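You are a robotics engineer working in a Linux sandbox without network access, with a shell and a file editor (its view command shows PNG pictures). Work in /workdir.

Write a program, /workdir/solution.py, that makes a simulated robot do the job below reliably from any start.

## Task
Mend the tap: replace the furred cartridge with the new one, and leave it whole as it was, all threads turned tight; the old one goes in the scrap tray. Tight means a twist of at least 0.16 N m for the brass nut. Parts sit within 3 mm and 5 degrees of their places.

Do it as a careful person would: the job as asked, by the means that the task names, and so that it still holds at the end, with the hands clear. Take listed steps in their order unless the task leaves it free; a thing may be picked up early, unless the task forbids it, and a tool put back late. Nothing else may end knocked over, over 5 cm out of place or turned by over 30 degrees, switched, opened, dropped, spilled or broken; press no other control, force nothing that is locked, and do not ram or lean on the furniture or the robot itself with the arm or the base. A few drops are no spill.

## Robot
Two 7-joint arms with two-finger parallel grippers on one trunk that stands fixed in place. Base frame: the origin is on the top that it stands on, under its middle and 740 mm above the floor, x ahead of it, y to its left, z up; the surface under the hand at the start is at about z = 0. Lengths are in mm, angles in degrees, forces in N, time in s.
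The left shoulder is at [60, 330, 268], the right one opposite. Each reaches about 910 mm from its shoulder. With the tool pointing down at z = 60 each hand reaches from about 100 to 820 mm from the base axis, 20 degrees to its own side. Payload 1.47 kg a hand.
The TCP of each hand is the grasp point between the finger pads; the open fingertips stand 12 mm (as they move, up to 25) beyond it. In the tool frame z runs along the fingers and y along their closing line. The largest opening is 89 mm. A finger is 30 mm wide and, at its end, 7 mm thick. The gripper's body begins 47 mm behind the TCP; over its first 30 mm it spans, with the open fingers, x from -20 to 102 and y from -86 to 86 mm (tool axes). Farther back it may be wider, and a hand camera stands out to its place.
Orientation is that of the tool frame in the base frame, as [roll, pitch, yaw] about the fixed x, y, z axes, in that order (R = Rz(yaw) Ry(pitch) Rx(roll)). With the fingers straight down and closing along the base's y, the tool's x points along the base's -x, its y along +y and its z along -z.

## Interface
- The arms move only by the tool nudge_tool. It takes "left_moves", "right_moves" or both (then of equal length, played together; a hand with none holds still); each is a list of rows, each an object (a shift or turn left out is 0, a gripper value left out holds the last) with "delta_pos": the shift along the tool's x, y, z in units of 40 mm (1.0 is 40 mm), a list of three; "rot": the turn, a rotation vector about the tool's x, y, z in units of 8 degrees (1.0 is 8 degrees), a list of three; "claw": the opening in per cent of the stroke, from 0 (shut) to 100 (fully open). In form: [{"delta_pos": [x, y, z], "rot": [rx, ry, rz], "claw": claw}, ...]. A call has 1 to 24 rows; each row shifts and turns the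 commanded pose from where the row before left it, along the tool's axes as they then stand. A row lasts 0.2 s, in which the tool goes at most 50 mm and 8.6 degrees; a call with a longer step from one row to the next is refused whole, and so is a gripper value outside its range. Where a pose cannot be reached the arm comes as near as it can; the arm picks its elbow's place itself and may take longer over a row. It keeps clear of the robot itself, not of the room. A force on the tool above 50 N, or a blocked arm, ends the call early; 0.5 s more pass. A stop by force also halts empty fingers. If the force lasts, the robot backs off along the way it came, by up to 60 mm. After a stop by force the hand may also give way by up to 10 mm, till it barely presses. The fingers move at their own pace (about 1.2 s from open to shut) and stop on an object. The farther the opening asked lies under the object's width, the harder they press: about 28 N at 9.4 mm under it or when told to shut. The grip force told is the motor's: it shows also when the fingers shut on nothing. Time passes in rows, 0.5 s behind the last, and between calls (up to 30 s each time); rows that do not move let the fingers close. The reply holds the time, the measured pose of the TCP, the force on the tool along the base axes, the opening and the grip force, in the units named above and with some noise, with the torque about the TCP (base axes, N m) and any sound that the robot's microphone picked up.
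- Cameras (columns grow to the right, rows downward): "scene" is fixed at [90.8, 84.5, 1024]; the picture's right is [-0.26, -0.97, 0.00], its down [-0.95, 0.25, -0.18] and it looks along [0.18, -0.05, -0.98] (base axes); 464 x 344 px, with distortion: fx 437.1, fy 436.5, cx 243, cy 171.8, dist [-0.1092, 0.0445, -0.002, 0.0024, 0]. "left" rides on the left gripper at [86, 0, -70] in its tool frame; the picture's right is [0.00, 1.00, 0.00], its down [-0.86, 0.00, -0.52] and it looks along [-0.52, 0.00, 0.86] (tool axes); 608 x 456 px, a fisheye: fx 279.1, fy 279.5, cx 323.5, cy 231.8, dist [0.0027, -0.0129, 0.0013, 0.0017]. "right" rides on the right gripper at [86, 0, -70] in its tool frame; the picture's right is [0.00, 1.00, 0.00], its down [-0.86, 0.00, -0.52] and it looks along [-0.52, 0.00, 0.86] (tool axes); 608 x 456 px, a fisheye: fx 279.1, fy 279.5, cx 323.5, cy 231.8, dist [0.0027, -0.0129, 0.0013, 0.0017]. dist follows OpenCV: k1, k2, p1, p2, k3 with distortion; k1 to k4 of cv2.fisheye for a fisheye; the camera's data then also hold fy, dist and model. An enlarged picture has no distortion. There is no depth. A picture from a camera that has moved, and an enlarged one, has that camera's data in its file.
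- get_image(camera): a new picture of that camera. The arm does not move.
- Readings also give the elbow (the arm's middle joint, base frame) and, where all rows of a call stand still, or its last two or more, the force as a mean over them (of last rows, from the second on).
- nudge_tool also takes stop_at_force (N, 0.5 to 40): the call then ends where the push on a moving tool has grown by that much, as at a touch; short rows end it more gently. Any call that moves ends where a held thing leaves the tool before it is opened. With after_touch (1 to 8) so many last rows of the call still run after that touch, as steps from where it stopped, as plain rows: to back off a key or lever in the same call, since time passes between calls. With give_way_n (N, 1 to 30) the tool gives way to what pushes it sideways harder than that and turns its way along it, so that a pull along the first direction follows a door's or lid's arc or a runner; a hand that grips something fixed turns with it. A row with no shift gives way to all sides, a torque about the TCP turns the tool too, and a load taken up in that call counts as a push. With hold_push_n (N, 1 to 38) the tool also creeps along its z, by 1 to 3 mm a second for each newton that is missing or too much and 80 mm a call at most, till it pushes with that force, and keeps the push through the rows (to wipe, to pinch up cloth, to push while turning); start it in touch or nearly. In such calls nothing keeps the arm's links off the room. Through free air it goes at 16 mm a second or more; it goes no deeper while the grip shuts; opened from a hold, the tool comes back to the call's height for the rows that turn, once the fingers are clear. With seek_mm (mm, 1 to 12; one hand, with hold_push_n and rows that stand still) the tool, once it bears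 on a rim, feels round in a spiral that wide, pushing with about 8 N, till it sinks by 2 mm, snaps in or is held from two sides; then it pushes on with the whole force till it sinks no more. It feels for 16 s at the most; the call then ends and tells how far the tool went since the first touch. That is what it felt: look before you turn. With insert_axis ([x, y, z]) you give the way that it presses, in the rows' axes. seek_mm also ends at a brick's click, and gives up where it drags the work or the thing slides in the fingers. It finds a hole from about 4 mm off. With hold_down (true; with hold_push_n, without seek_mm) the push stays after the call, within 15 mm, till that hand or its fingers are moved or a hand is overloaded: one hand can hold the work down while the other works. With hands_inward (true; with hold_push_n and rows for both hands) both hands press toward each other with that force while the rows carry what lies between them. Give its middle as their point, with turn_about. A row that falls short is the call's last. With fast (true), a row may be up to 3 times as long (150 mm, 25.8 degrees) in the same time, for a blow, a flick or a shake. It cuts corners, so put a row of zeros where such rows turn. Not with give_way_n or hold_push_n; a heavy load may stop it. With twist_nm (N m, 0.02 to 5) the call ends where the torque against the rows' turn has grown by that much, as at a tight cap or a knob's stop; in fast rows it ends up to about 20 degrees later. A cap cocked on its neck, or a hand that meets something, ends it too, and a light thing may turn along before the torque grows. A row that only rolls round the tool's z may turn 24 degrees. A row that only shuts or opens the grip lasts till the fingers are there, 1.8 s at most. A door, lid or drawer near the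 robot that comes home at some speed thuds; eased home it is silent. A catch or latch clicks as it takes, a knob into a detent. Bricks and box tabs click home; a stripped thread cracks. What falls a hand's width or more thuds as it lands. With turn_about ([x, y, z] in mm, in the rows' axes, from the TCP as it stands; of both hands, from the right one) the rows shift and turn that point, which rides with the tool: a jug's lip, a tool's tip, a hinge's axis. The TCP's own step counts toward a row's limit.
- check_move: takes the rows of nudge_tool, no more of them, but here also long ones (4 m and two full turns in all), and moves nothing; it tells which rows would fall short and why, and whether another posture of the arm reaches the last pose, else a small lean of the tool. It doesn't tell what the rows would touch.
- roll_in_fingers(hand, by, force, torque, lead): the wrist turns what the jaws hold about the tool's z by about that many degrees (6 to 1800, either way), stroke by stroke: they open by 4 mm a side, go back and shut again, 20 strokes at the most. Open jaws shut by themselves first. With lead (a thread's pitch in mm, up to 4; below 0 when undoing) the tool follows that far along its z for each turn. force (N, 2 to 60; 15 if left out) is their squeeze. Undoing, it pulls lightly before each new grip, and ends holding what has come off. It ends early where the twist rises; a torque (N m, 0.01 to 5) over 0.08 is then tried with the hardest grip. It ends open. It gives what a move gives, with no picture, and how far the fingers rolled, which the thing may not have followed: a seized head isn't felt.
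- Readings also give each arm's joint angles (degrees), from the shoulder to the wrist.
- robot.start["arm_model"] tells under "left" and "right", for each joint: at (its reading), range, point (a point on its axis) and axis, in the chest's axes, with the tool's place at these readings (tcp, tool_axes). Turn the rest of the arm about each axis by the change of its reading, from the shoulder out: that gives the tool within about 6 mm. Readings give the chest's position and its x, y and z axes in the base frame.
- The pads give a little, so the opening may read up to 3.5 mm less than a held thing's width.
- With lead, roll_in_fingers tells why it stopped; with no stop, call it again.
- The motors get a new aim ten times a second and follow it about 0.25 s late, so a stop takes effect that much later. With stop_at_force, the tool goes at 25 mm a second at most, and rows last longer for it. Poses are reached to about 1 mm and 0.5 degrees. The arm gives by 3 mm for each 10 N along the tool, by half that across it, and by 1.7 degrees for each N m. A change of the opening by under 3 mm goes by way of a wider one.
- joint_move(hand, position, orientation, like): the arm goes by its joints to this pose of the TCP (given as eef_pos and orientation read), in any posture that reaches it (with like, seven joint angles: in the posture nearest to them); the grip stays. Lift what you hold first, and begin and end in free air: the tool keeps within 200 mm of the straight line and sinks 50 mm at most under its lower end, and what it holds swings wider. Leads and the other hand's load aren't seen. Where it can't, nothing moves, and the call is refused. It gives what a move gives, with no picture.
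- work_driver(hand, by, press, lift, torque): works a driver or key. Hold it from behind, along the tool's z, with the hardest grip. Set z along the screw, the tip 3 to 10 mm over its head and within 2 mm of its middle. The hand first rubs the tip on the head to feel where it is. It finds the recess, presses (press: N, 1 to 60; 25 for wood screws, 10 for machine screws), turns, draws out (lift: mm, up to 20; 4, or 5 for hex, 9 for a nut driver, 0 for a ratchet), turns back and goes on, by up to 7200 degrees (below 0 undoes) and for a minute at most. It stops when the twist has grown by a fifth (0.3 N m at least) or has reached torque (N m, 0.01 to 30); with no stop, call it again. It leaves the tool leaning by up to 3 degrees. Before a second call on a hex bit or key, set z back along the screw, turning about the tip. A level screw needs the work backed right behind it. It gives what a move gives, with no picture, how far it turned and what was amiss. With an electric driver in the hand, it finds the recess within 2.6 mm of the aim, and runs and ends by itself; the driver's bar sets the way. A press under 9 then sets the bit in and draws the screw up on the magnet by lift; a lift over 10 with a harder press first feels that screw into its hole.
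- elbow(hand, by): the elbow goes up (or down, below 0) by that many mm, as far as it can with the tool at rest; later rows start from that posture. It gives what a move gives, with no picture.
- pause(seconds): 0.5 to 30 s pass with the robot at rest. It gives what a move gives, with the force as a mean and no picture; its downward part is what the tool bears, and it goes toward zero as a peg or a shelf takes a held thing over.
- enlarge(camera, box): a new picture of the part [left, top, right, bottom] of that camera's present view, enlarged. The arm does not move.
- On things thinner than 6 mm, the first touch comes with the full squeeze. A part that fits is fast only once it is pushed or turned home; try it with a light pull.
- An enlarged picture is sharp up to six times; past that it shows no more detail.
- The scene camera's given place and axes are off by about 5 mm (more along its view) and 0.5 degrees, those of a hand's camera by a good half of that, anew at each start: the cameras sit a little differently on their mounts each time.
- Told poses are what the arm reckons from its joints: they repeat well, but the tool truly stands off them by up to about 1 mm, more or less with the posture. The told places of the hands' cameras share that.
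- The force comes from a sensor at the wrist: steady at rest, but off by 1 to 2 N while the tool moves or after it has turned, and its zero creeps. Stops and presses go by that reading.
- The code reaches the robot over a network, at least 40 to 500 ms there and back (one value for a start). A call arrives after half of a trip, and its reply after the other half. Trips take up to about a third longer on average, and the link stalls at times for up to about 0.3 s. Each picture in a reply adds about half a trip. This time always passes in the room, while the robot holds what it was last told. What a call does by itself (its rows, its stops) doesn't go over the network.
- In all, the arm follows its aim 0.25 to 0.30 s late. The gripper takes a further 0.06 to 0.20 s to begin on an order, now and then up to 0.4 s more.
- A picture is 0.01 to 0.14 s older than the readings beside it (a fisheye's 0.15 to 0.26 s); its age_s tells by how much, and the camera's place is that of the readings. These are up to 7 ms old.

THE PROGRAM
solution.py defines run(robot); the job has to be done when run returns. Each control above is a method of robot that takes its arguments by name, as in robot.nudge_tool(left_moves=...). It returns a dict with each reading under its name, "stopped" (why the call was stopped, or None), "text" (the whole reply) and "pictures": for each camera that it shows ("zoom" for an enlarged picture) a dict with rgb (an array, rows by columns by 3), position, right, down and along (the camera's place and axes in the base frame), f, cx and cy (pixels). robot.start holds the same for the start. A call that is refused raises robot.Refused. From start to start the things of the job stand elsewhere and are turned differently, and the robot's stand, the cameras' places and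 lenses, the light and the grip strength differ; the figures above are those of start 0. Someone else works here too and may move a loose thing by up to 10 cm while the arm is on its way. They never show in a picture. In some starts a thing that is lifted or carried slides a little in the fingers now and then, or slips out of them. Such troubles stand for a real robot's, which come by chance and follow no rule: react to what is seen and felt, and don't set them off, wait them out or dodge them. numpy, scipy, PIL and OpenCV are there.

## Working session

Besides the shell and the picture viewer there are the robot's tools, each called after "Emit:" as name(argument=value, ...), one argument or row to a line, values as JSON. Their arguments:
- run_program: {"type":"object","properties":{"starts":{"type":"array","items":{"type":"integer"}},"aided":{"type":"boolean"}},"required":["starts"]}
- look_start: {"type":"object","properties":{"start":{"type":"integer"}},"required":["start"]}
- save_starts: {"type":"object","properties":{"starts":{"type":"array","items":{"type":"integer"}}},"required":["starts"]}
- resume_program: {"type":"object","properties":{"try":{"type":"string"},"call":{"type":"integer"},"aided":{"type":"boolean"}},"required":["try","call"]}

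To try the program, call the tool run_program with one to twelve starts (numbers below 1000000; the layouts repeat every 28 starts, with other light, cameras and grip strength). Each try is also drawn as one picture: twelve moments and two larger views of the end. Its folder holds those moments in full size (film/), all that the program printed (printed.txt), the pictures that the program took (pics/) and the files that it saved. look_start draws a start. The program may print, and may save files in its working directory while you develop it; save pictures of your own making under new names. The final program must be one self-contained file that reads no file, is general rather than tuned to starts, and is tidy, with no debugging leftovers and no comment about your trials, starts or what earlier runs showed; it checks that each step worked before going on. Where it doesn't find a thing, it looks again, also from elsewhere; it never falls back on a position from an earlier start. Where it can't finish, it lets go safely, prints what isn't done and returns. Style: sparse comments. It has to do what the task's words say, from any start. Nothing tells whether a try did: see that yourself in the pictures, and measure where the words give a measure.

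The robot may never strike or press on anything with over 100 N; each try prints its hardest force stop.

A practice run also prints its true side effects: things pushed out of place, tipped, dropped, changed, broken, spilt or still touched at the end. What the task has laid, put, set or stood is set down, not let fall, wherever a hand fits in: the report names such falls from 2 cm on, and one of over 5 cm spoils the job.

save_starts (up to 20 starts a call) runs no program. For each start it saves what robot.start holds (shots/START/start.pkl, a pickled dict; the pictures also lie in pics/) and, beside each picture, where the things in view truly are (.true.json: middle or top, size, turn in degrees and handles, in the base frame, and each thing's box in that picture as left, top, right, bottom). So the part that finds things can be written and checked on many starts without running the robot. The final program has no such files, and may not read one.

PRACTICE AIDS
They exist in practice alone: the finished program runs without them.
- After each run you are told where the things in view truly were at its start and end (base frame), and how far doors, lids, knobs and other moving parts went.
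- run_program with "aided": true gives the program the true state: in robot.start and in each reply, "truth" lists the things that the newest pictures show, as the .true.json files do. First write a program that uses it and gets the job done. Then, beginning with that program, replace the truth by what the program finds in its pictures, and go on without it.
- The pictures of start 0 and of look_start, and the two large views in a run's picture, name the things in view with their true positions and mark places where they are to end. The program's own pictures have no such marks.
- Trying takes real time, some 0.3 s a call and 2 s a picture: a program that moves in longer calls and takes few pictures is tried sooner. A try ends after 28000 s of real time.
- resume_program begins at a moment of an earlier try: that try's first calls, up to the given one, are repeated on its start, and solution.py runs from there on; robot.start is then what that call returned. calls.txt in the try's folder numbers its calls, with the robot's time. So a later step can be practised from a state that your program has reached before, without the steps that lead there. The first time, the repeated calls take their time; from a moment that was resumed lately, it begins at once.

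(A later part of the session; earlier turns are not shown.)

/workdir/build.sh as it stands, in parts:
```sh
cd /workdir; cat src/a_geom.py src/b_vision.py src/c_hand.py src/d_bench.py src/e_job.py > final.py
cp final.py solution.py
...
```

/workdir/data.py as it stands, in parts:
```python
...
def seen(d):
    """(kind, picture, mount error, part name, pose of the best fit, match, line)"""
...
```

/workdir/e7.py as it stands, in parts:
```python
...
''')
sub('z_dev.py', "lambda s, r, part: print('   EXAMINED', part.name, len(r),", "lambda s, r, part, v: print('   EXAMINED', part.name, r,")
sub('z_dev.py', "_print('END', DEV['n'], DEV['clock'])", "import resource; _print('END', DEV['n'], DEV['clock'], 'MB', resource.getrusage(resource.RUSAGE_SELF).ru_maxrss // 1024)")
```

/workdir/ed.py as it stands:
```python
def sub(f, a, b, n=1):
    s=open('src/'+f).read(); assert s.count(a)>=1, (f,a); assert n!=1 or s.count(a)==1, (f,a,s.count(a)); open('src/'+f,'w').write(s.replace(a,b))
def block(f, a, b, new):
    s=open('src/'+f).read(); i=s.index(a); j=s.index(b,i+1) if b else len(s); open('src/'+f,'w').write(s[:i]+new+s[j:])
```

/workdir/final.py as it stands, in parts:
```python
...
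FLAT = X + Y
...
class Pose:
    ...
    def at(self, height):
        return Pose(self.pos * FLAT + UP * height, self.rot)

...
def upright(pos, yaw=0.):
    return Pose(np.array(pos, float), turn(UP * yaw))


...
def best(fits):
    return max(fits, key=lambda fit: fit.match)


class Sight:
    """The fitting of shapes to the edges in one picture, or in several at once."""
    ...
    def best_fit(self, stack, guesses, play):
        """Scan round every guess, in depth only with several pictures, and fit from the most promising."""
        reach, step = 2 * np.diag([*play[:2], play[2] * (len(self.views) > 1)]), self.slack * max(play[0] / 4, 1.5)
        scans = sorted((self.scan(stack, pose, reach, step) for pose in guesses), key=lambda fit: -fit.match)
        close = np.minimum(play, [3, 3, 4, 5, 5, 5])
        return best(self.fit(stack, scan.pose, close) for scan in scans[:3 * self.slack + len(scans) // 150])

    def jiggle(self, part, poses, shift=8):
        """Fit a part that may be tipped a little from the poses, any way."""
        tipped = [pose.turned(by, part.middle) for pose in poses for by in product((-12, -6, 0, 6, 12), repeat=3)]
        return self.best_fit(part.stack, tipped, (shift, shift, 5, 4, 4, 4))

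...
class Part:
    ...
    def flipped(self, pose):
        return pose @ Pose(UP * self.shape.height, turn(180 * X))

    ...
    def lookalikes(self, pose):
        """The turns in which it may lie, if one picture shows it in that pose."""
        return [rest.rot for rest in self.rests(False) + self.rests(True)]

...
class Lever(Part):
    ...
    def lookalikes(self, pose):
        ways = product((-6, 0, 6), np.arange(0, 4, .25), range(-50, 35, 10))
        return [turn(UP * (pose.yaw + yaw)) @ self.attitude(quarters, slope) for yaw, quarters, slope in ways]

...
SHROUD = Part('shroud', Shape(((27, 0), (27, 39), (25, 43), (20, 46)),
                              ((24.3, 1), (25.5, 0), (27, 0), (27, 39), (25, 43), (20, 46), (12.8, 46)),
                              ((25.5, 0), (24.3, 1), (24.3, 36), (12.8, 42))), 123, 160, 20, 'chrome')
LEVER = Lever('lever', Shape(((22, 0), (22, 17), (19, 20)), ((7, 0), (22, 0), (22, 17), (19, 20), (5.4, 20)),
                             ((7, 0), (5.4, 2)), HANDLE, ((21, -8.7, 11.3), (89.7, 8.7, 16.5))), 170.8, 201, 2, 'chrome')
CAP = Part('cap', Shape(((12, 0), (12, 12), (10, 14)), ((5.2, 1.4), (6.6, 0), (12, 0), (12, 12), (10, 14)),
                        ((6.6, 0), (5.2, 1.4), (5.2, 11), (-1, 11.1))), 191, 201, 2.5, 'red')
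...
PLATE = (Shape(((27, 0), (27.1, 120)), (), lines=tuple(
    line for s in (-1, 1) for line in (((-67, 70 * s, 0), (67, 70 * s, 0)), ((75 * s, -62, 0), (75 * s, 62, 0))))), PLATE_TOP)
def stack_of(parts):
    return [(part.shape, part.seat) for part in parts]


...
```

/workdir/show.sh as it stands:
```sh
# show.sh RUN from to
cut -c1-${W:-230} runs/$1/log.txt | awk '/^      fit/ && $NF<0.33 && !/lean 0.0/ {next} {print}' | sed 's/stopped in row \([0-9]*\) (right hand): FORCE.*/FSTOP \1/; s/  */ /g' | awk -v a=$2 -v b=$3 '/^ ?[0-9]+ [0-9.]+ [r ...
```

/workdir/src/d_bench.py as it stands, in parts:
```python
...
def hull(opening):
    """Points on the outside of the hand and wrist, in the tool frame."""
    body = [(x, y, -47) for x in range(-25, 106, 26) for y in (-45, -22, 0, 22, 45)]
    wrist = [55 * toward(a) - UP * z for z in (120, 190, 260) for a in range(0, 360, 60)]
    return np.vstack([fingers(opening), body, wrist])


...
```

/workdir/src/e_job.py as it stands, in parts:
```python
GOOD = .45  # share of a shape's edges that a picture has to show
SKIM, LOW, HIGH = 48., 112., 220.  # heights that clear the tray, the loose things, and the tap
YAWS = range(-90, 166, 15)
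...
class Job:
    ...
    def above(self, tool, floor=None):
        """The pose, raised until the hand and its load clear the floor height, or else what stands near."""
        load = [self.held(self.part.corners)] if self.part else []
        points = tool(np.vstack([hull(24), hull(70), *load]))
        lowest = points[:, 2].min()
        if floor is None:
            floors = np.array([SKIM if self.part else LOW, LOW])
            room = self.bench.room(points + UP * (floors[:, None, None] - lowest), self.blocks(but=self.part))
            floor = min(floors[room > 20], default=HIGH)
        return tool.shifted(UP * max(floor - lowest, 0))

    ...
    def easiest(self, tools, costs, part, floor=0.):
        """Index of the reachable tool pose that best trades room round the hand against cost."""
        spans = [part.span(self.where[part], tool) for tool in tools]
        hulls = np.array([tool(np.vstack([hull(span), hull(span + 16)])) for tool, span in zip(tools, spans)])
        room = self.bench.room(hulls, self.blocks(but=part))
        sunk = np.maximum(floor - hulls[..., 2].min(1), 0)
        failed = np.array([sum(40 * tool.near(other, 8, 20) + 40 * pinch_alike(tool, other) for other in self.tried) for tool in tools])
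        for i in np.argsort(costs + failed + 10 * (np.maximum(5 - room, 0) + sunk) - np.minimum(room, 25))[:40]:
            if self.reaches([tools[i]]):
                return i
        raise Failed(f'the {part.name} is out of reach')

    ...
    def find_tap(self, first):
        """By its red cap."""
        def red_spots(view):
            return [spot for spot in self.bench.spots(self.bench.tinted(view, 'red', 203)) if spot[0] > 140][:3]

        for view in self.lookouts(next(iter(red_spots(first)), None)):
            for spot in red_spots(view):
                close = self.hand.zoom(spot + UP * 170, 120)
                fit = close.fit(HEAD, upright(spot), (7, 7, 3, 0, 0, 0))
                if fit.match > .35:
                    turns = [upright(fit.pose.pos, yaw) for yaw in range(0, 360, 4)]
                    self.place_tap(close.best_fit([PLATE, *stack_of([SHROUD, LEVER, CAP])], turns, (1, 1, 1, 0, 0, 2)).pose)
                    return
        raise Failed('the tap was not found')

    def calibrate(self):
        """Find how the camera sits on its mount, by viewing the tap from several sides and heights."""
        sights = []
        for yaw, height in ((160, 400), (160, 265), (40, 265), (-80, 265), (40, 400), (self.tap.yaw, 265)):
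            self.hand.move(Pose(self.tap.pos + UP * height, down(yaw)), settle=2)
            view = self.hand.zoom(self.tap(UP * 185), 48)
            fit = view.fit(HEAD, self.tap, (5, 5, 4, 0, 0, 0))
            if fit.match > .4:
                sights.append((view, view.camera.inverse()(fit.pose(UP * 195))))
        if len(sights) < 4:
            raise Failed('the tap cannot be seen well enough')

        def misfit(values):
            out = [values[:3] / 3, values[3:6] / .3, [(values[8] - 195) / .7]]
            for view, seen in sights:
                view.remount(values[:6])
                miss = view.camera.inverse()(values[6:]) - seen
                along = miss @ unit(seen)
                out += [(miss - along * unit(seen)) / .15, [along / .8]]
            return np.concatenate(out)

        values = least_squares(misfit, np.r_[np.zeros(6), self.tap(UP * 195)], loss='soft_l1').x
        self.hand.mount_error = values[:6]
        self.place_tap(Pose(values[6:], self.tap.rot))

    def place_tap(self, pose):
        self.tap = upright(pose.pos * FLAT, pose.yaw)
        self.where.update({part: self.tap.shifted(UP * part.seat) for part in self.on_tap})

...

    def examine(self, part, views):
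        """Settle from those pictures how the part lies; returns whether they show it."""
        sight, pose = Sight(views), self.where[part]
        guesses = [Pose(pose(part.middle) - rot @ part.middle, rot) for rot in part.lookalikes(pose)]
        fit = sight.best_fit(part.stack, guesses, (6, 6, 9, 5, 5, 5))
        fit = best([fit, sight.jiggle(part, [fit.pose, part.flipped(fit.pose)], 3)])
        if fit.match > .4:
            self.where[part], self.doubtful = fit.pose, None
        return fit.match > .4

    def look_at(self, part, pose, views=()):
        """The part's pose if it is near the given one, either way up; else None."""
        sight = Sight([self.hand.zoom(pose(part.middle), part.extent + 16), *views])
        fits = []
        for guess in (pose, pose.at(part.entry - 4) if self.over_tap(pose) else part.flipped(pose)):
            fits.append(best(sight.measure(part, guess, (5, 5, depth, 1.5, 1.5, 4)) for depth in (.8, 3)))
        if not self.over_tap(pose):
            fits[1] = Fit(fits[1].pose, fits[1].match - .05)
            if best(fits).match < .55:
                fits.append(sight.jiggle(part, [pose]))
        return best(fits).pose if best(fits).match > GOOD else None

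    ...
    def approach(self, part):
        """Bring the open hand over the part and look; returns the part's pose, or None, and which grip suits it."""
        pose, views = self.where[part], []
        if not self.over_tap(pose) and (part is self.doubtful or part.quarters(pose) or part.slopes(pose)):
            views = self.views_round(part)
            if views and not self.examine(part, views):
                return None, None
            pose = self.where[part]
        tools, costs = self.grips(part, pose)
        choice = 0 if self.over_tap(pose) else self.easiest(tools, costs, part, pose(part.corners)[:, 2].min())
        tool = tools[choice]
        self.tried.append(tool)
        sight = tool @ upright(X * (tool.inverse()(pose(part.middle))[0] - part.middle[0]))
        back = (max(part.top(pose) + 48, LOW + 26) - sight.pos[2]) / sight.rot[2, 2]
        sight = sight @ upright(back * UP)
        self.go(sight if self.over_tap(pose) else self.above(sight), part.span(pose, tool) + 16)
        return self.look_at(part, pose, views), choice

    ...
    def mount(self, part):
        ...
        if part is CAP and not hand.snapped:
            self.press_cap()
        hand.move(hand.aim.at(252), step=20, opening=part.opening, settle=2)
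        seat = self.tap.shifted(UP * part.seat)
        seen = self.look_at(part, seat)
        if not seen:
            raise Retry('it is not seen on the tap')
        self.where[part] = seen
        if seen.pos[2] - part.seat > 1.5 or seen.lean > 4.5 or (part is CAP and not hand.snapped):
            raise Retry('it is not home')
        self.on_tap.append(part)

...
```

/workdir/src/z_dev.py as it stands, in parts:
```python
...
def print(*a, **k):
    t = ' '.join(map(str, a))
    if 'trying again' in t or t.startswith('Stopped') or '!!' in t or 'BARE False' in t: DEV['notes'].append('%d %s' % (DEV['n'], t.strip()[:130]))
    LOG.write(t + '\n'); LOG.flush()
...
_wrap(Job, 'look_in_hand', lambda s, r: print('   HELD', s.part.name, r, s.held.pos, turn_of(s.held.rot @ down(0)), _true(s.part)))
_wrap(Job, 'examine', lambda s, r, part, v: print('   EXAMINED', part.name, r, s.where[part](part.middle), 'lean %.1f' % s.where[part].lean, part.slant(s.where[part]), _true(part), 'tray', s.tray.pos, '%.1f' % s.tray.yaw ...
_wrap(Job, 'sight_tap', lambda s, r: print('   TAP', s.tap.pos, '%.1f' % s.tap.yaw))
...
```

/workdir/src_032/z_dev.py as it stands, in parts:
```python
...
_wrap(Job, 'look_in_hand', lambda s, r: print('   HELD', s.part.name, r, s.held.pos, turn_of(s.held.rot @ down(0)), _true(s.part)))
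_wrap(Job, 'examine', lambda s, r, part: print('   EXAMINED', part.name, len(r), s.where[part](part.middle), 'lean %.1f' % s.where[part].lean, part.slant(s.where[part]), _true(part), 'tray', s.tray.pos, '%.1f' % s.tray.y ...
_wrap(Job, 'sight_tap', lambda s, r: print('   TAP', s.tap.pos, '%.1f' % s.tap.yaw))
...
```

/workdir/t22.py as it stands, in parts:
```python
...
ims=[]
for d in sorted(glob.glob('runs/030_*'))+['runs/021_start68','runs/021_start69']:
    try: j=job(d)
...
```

View /workdir/v/a.png

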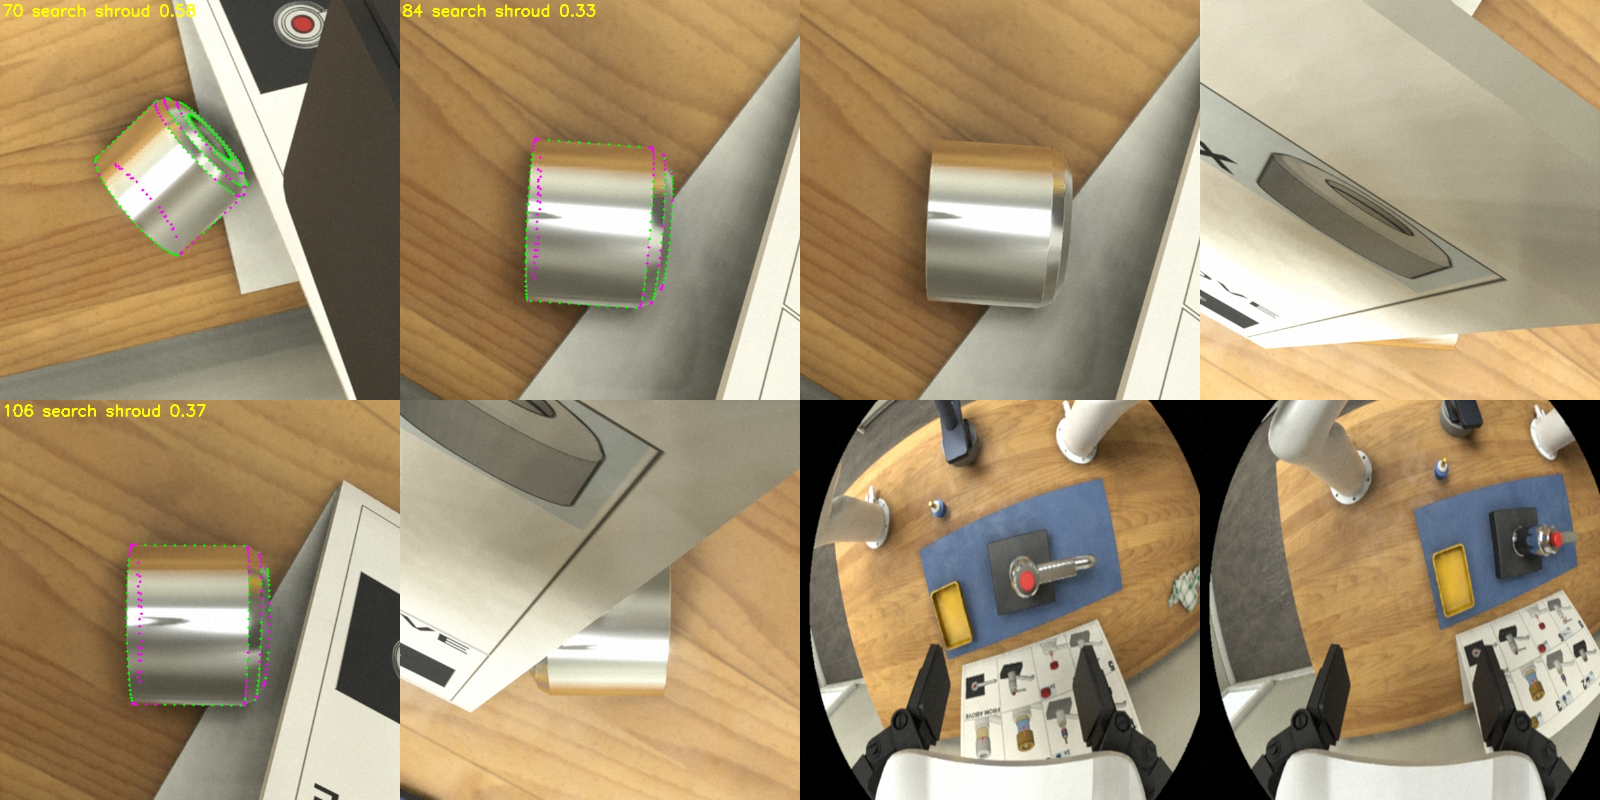

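```bash
cd /workdir && W=260 sh show.sh 034_start171 48 85 | head -70; ls runs/034_start171/pics | grep right.png | tr '\n' ' '
```

```text
 49 96.8 r [ 431.7 -188.1 72.4] e [ 0.88 0.22 -1.1 ] yaw 109.0 lean 0.2 F [ 0. -0.1 -1. ] M [0.01 0. 0. ] w 43.9 J7 -134 
 fit n=50 pos [ 431.67 -189.08 46.62] lean 2.1 yaw 108.9 match 0.67
 HELD lever True [-0.76 0.31 26.11] [ 0.14 -2.46 0.15] true [420.0, -156.0, 56.0] yaw -71.0 tilt 1 @97
 51 98.7 r [ 431.3 -188.6 55. ] e [ 0.56 -0.11 16.88] yaw 109.1 lean 1.3 F [ 0. 0.1 -0.9] M [-0.03 -0.01 0. ] w 43.9 J7 -136 
 52 100.5 r [ 431. -188.3 46.1] e [0.26 0.19 7.98] yaw 109.1 lean 1.7 F [-0.1 0. 0. ] M [-0.01 -0.01 0. ] w 49.3 J7 -137 
!! drop park lever [ 431. -188.3 46.1]
 53 101.6 r [ 431.1 -188.2 46.1] e [0.36 0.29 7.98] yaw 109.1 lean 1.7 F [0. 0. 0.] M [ 0. -0.01 0. ] w 49.3 J7 -137 
 54 103.3 r [ 431.1 -188.2 46. ] e [0.36 0.29 7.88] yaw 109.1 lean 1.7 F [0. 0. 0.1] M [ 0. -0.01 0.01] w 0.0 J7 -137 
take off the lever: it slipped out of the fingers; trying again
## let_go cpu 11
 55 105.2 r [ 431.9 -187.9 46.1] e [0.8 0.3 0.1] yaw 109.1 lean 1.7 F [0. 0.1 0.1] M [-0.02 0. 0.01] w 60.5 J7 -137 
 56 108.5 r [ 432.1 -188. 245.9] e [1. 0.2 0.09] yaw 109.1 lean 1.7 F [-0.1 0.1 -0.1] M [-0.01 -0.02 -0.01] w 60.5 J7 -128 
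## search lever cpu 11
 57 111.6 r [ 330.7 -220.9 400.6] e [ 0.7 -0.9 0.6] yaw 165.0 lean 20.2 F [-2.6 -1. -2.2] M [ 0.14 -0.25 -0.1 ] w 88.7 J7 -167 
 fit n=59 pos [ 435.66 -189.96 0.16] lean 0.3 yaw 110.6 match 0.59
 61 117.0 r [ 422.8 -157.9 150. ] e [-0.93 0.43 -0.29] yaw -159.0 lean 0.0 F [-3.3 -2. -2.8] M [ 0.26 -0.49 0. ] w 88.7 J7 -175 
 64 123.1 r [ 423.1 -157.8 150.1] e [-0.63 0.53 -0.19] yaw 25.4 lean 0.2 F [1.7 0.9 1.8] M [-0.11 0.26 0.01] w 88.7 J7 -1 
 65 124.8 r [ 423.2 -157.8 149.9] e [-0.53 0.53 -0.39] yaw 20.8 lean 0.2 F [1.8 0.9 1.8] M [-0.11 0.25 0. ] w 88.7 J7 3 
 fit n=66 pos [ 436.31 -190.23 1.31] lean 0.6 yaw 110.0 match 0.72
 fit n=66 pos [ 436.16 -189.89 1.43] lean 0.8 yaw 109.5 match 0.75
 EXAMINED lever True [ 424.91 -158.11 11.88] lean 0.8 [ 0.78 0.1 -0. ] true [424.0, -158.0, 10.0] yaw -70.0 tilt 0 @125 tray [328.34 28.96 8. ] 3.8 true [329.0, 30.0, 22.0] yaw -86.0 tilt 0 @125
 68 143.3 r [ 435.9 -189.8 137.8] e [-0.28 0.23 -0.2 ] yaw 109.5 lean 0.2 F [-0.2 -0.1 0.1] M [ 0.01 -0.03 0. ] w 59.8 J7 -89 
 fit n=69 pos [ 436.03 -189.77 1.25] lean 0.9 yaw 109.5 match 0.72
 fit n=69 pos [ 436.03 -189.77 1.25] lean 0.9 yaw 109.5 match 0.72
 fit n=69 pos [ 436.14 -189.8 17.46] lean 176.0 yaw 109.5 match 0.47
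 fit n=69 pos [ 436.16 -190.03 17.15] lean 177.6 yaw 109.0 match 0.46
 SEEN lever [ 424.8 -158. 11.76] yaw 109.5 lean 0.9 true [424.0, -158.0, 10.0] yaw -70.0 tilt 0 @143
## take lever cpu 28
 70 146.6 r [ 435.9 -189.8 137.9] e [-0.19 0.11 -0.05] yaw 109.5 lean 0.2 F [0. 0. 0.1] M [-0.01 -0.01 0.01] w 59.8 J7 -89 
 71 152.1 r [ 435.4 -190.1 27.4] e [-0.69 -0.19 0.35] yaw 109.5 lean 0.2 F [ 0. -0.1 0. ] M [0.01 0. 0. ] w 59.8 J7 -87 
 72 154.1 r [ 435.5 -190. 27.7] e [-0.42 -0.04 0.56] yaw 109.5 lean 0.2 F [ 0.1 -0.2 0.2] M [0.03 0.02 0. ] w 43.9 J7 -88 
## park lever cpu 28
 74 157.8 r [ 535.6 -151.4 75.1] e [-0.47 0.41 0.65] yaw 108.9 lean 0.3 F [-0.1 -0.1 -0.9] M [ 0. -0.02 0. ] w 43.9 J7 -88 
 BARE True (array([ 420., -156., 0.]), 62.738192604276705)
 76 160.7 r [ 430.3 -187.9 75.2] e [-0.09 0.2 0.75] yaw 108.9 lean 0.3 F [ 0. 0.1 -1. ] M [-0.02 -0.02 0. ] w 43.9 J7 -88 
 fit n=77 pos [ 430.54 -189.92 48.63] lean 1.0 yaw 108.1 match 0.64
 HELD lever True [-0.97 0.31 26.78] [-0.12 -1.31 0.81] true [419.0, -157.0, 58.0] yaw -72.0 tilt 0 @161
 78 163.6 r [ 430.2 -187.8 39.4] e [-0.42 -0.03 0.61] yaw 109.9 lean 1.2 F [-0.1 0. -0.8] M [ 0. -0.03 -0.01] w 43.9 J7 -90 
 79 166.1 r [ 430.6 -187.6 28.1] e [-0.02 0.17 15.31] yaw 109.9 lean 1.2 F [-0.3 0.1 0. ] M [ 0. -0.01 0.01] w 43.9 J7 -90 FSTOP 10
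 80 167.4 r [ 430.7 -187.6 28. ] e [ 0.1 0. -0.1] yaw 109.9 lean 1.2 F [ 0. 0. -0.2] M [ 0.02 -0.01 0. ] w 60.5 J7 -90 
 81 172.2 r [309.2 208.7 246.9] e [ 0.79 -0.59 1.57] yaw 109.0 lean 0.4 F [ 0.2 0. -0.1] M [0.01 0.02 0. ] w 70.4 J7 -37 
 82 174.4 r [308.1 209. 217. ] e [-0.31 -0.29 0. ] yaw 109.0 lean 0.1 F [-0.1 0.1 0. ] M [ 0. -0.01 0. ] w 70.4 J7 -36 
 fit n=83 pos [309. 209.56 125.48] lean 0.6 yaw 108.9 match 0.71
 fit n=83 pos [309.01 209.55 125.46] lean 0.6 yaw 108.9 match 0.70
 SEEN shroud [309.07 209.34 148.48] yaw 108.9 lean 0.6 true [309.0, 209.0, 146.0] yaw -71.0 tilt 0 @174
## take shroud cpu 29
 84 175.9 r [309. 209.5 216.5] e [-0.07 0.15 -0.5 ] yaw 109.0 lean 0.1 F [-0.1 0. -0.1] M [ 0. -0.02 0. ] w 70.4 J7 -36 
 85 178.8 r [309.1 209.4 167.4] e [ 0.03 0.05 -0.48] yaw 109.0 lean 0.1 F [-0.1 0. -0.1] M [ 0. -0.02 0. ] w 70.4 J7 -35 
000_right.png 003_right.png 006_right.png 008_right.png 029_right.png 042_right.png 062_right.png 074_right.png 096_right.png 121_right.png 127_right.png 150_right.png 206_right.png 221_right.png 230_right.png 
```

```bash
cd /workdir && cat > e9.py <<'EOF'
from ed import *
f='e_job.py'
sub(f, "SKIM, LOW, HIGH = 48., 112., 220.  # heights that clear the tray, the loose things, and the tap",
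       "SKIM, LOW, HIGH, TOP = 48., 112., 220., 285.  # heights that clear the tray, the loose parts, the tap, and all else")
sub(f, "floors = np.array([SKIM if self.part else LOW, LOW])", "floors = np.array([SKIM if self.part else LOW, LOW, HIGH])")
sub(f, "floor = min(floors[room > 20], default=HIGH)", "floor = min(floors[room > 20], default=TOP)")
sub(f, "np.vstack([hull(24), hull(70), *load])", "np.vstack([hull(24), hull(70 if self.part else 89), *load])")
sub(f, "- np.minimum(room, 25))[:40]:", "- np.minimum(room, 25)):")
sub(f, "        self.tap = upright(pose.pos * FLAT, pose.yaw)\n", "        self.tap = upright(pose.pos, pose.yaw)\n")
sub(f, "self.place_tap(close.best_fit([PLATE, *stack_of([SHROUD, LEVER, CAP])], turns, (1, 1, 1, 0, 0, 2)).pose)",
       "fit = close.best_fit([PLATE, *stack_of([SHROUD, LEVER, CAP])], turns, (1, 1, 1, 0, 0, 2))\n                    self.place_tap(fit.pose.at(0))")
sub(f, "self.place_tap(Pose(values[6:], self.tap.rot))", "self.place_tap(Pose(values[6:] * FLAT, self.tap.rot))")
sub(f, "if seen.pos[2] - part.seat > 1.5 or", "if seen.pos[2] - seat.pos[2] > 2 or")
block(f, "    def examine(self", "    def look_at(", '''    def examine(self, part, views):
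        """Settle how the part lies; returns those of the two pictures that show it."""
        pose = self.where[part]
        guesses = [Pose(pose(part.middle) - rot @ part.middle, rot) for rot in part.lookalikes(pose)]
        for shown, enough in ((views, .4), (views[:1], .5), (views[1:], .5)):
            sight = Sight(shown)
            fit = sight.best_fit(part.stack, guesses, (6, 6, 9, 5, 5, 5))
            fit = best([fit, sight.jiggle(part, [fit.pose, part.flipped(fit.pose)], 3)])
            if fit.match > enough:
                self.where[part], self.doubtful = fit.pose, None
                return shown
        return []

''')
sub(f, """            if views and not self.examine(part, views):
                return None, None
            pose = self.where[part]
""", """            if views:
                views = self.examine(part, views)
                if not views:
                    return None, None
            pose = self.where[part]
""")
sub('z_dev.py', "print('   EXAMINED', part.name, r,", "print('   EXAMINED', part.name, len(r),")
EOF
python3 e9.py && sh build.sh && grep -n "self.tap.pos\|self.tap(" src/e_job.py | cut -c1-150; sed -i "s/sorted(glob.glob('runs\/030_\*'))+\['runs\/021_start68','runs\/021_start69'\]/sorted(glob.glob('runs\/034_*'))/" t22.py && python3 t22.py
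```

```text
1541 solution.py
57:        return np.linalg.norm((pose.pos - self.tap.pos) * FLAT) < 15
171:            self.hand.move(Pose(self.tap.pos + UP * height, down(yaw)), settle=2)
172:            view = self.hand.zoom(self.tap(UP * 185), 48)
188:        values = least_squares(misfit, np.r_[np.zeros(6), self.tap(UP * 195)], loss='soft_l1').x
199:        view = self.hand.zoom(self.tap(UP * (stack[-1][1] + stack[-1][0].height - 15)), 55)
210:        turns = [upright(self.tap.pos, self.tap.yaw + yaw) for yaw in range(-40, 41, 5)]
211:        for _ in self.lookouts(self.tap.pos):
212:            fit = self.hand.zoom(self.tap(UP * 100), 200).best_fit(stack, turns, (55, 55, 0, 0, 0, 3))
576:            self.regrip_nut(self.tap.pos, height, -130)
677:            self.where[part] = upright(self.tap.pos + UP * part.seat, lost.yaw)
runs/034_start168 [([384.0, -228.0], 0), ([312.0, -300.0], 0), ([456.0, -252.0], 0), ([408.0, -324.0], 0)]
runs/034_start169 [([336.0, -216.0], 0), ([432.0, -216.0], 0), ([312.0, -288.0], 0), ([444.0, -336.0], 0)]
runs/034_start170 [([408.0, -276.0], 0), ([336.0, -336.0], 0), ([480.0, -300.0], 0), ([252.0, -108.0], 0)]
runs/034_start171 [([336.0, -204.0], 0), ([420.0, -156.0], 0), ([360.0, -276.0], 0), ([300.0, -144.0], -19)]
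runs/034_start172 [([336.0, -228.0], -20), ([420.0, -264.0], 0), ([312.0, -300.0], 0), ([360.0, -372.0], 0)]
runs/034_start173 [([336.0, -204.0], 0), ([432.0, -204.0], 0), ([312.0, -276.0], 0), ([252.0, -180.0], 0)]
runs/034_start174 [([336.0, -288.0], 0), ([432.0, -300.0], 0), ([420.0, -180.0], 58), ([300.0, -348.0], -2)]
runs/034_start175 [([336.0, -216.0], -26), ([420.0, -264.0], 0), ([312.0, -288.0], 0), ([360.0, -360.0], 0)]
runs/034_start176 [([336.0, -204.0], 0), ([432.0, -204.0], 0), ([312.0, -276.0], 0), ([252.0, -180.0], 0)]
runs/034_start177 [([336.0, -216.0], 4), ([396.0, -288.0], 0), ([300.0, -288.0], 0), ([312.0, -372.0], 0)]
runs/034_start178 [([336.0, -204.0], 0), ([432.0, -204.0], 0), ([312.0, -276.0], 0), ([252.0, -192.0], 0)]
runs/034_start179 [([384.0, -288.0], 0), ([300.0, -336.0], -15), ([444.0, -336.0], 0), ([216.0, -120.0], 0)]
```

View /workdir/v/a.png

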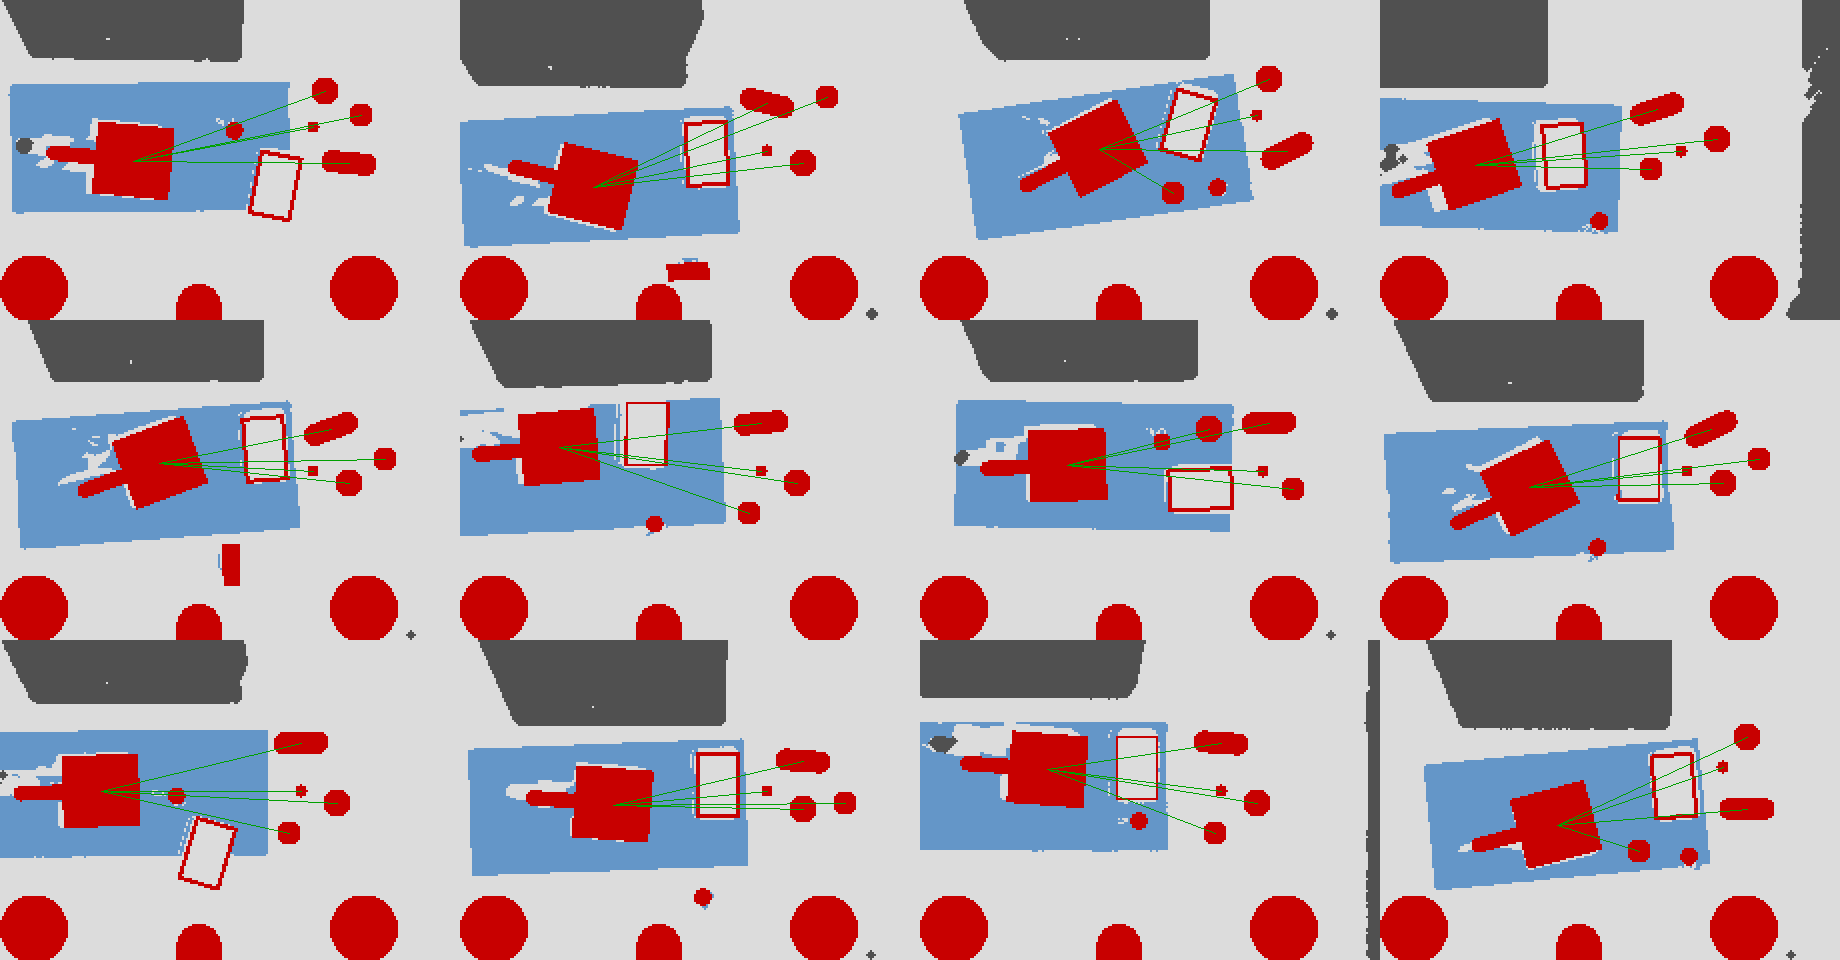

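```bash
cd /workdir && ls && wc -l src/*.py solution.py && cat build.sh && df -h . | tail -1
```

```text
__pycache__
build.sh
data.py
dev.py
e1.py
e2.py
e3.py
e4.py
e5.py
e6.py
e7.py
e8.py
e9.py
ed.py
exp.py
final.py
last.sh
lib.py
mont.py
old_final.py
pics
rows.pkl
runs
shapes_tmp.py
shots
show.sh
solution.py
src
src_017
src_018
src_021
src_025
src_028
src_028b
src_029
src_032
start0
stat1.py
t1.py
t10.py
t11.py
t12.py
t13.py
t14.py
t15.py
t16.py
t17.py
t18.py
t19.py
t2.py
t20.py
t21.py
t22.py
t23.py
t24.py
t25.py
t2b.py
t3.py
t4.py
t5.py
t6.py
t7.py
t8.py
t9.py
v
    92 src/a_geom.py
   208 src/aided.py
   448 src/b_vision.py
   121 src/c_hand.py
   136 src/d_bench.py
   744 src/e_job.py
    24 src/x_hand.py
    24 src/x_probe.py
    18 src/x_reach.py
     8 src/x_room.py
    19 src/x_survey.py
    78 src/z_dev.py
    20 src/z_drop.py
    30 src/z_flip.py
    17 src/z_lever.py
  1541 solution.py
  3528 total
cd /workdir; cat src/a_geom.py src/b_vision.py src/c_hand.py src/d_bench.py src/e_job.py > final.py
cp final.py solution.py
for f in "$@"; do cat src/$f >> solution.py; done
python3 -m pyflakes solution.py 2>/dev/null | head; python3 -c "import solution" && wc -l solution.py
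/dev/vda        252G  5.4G   76G   7% /
```

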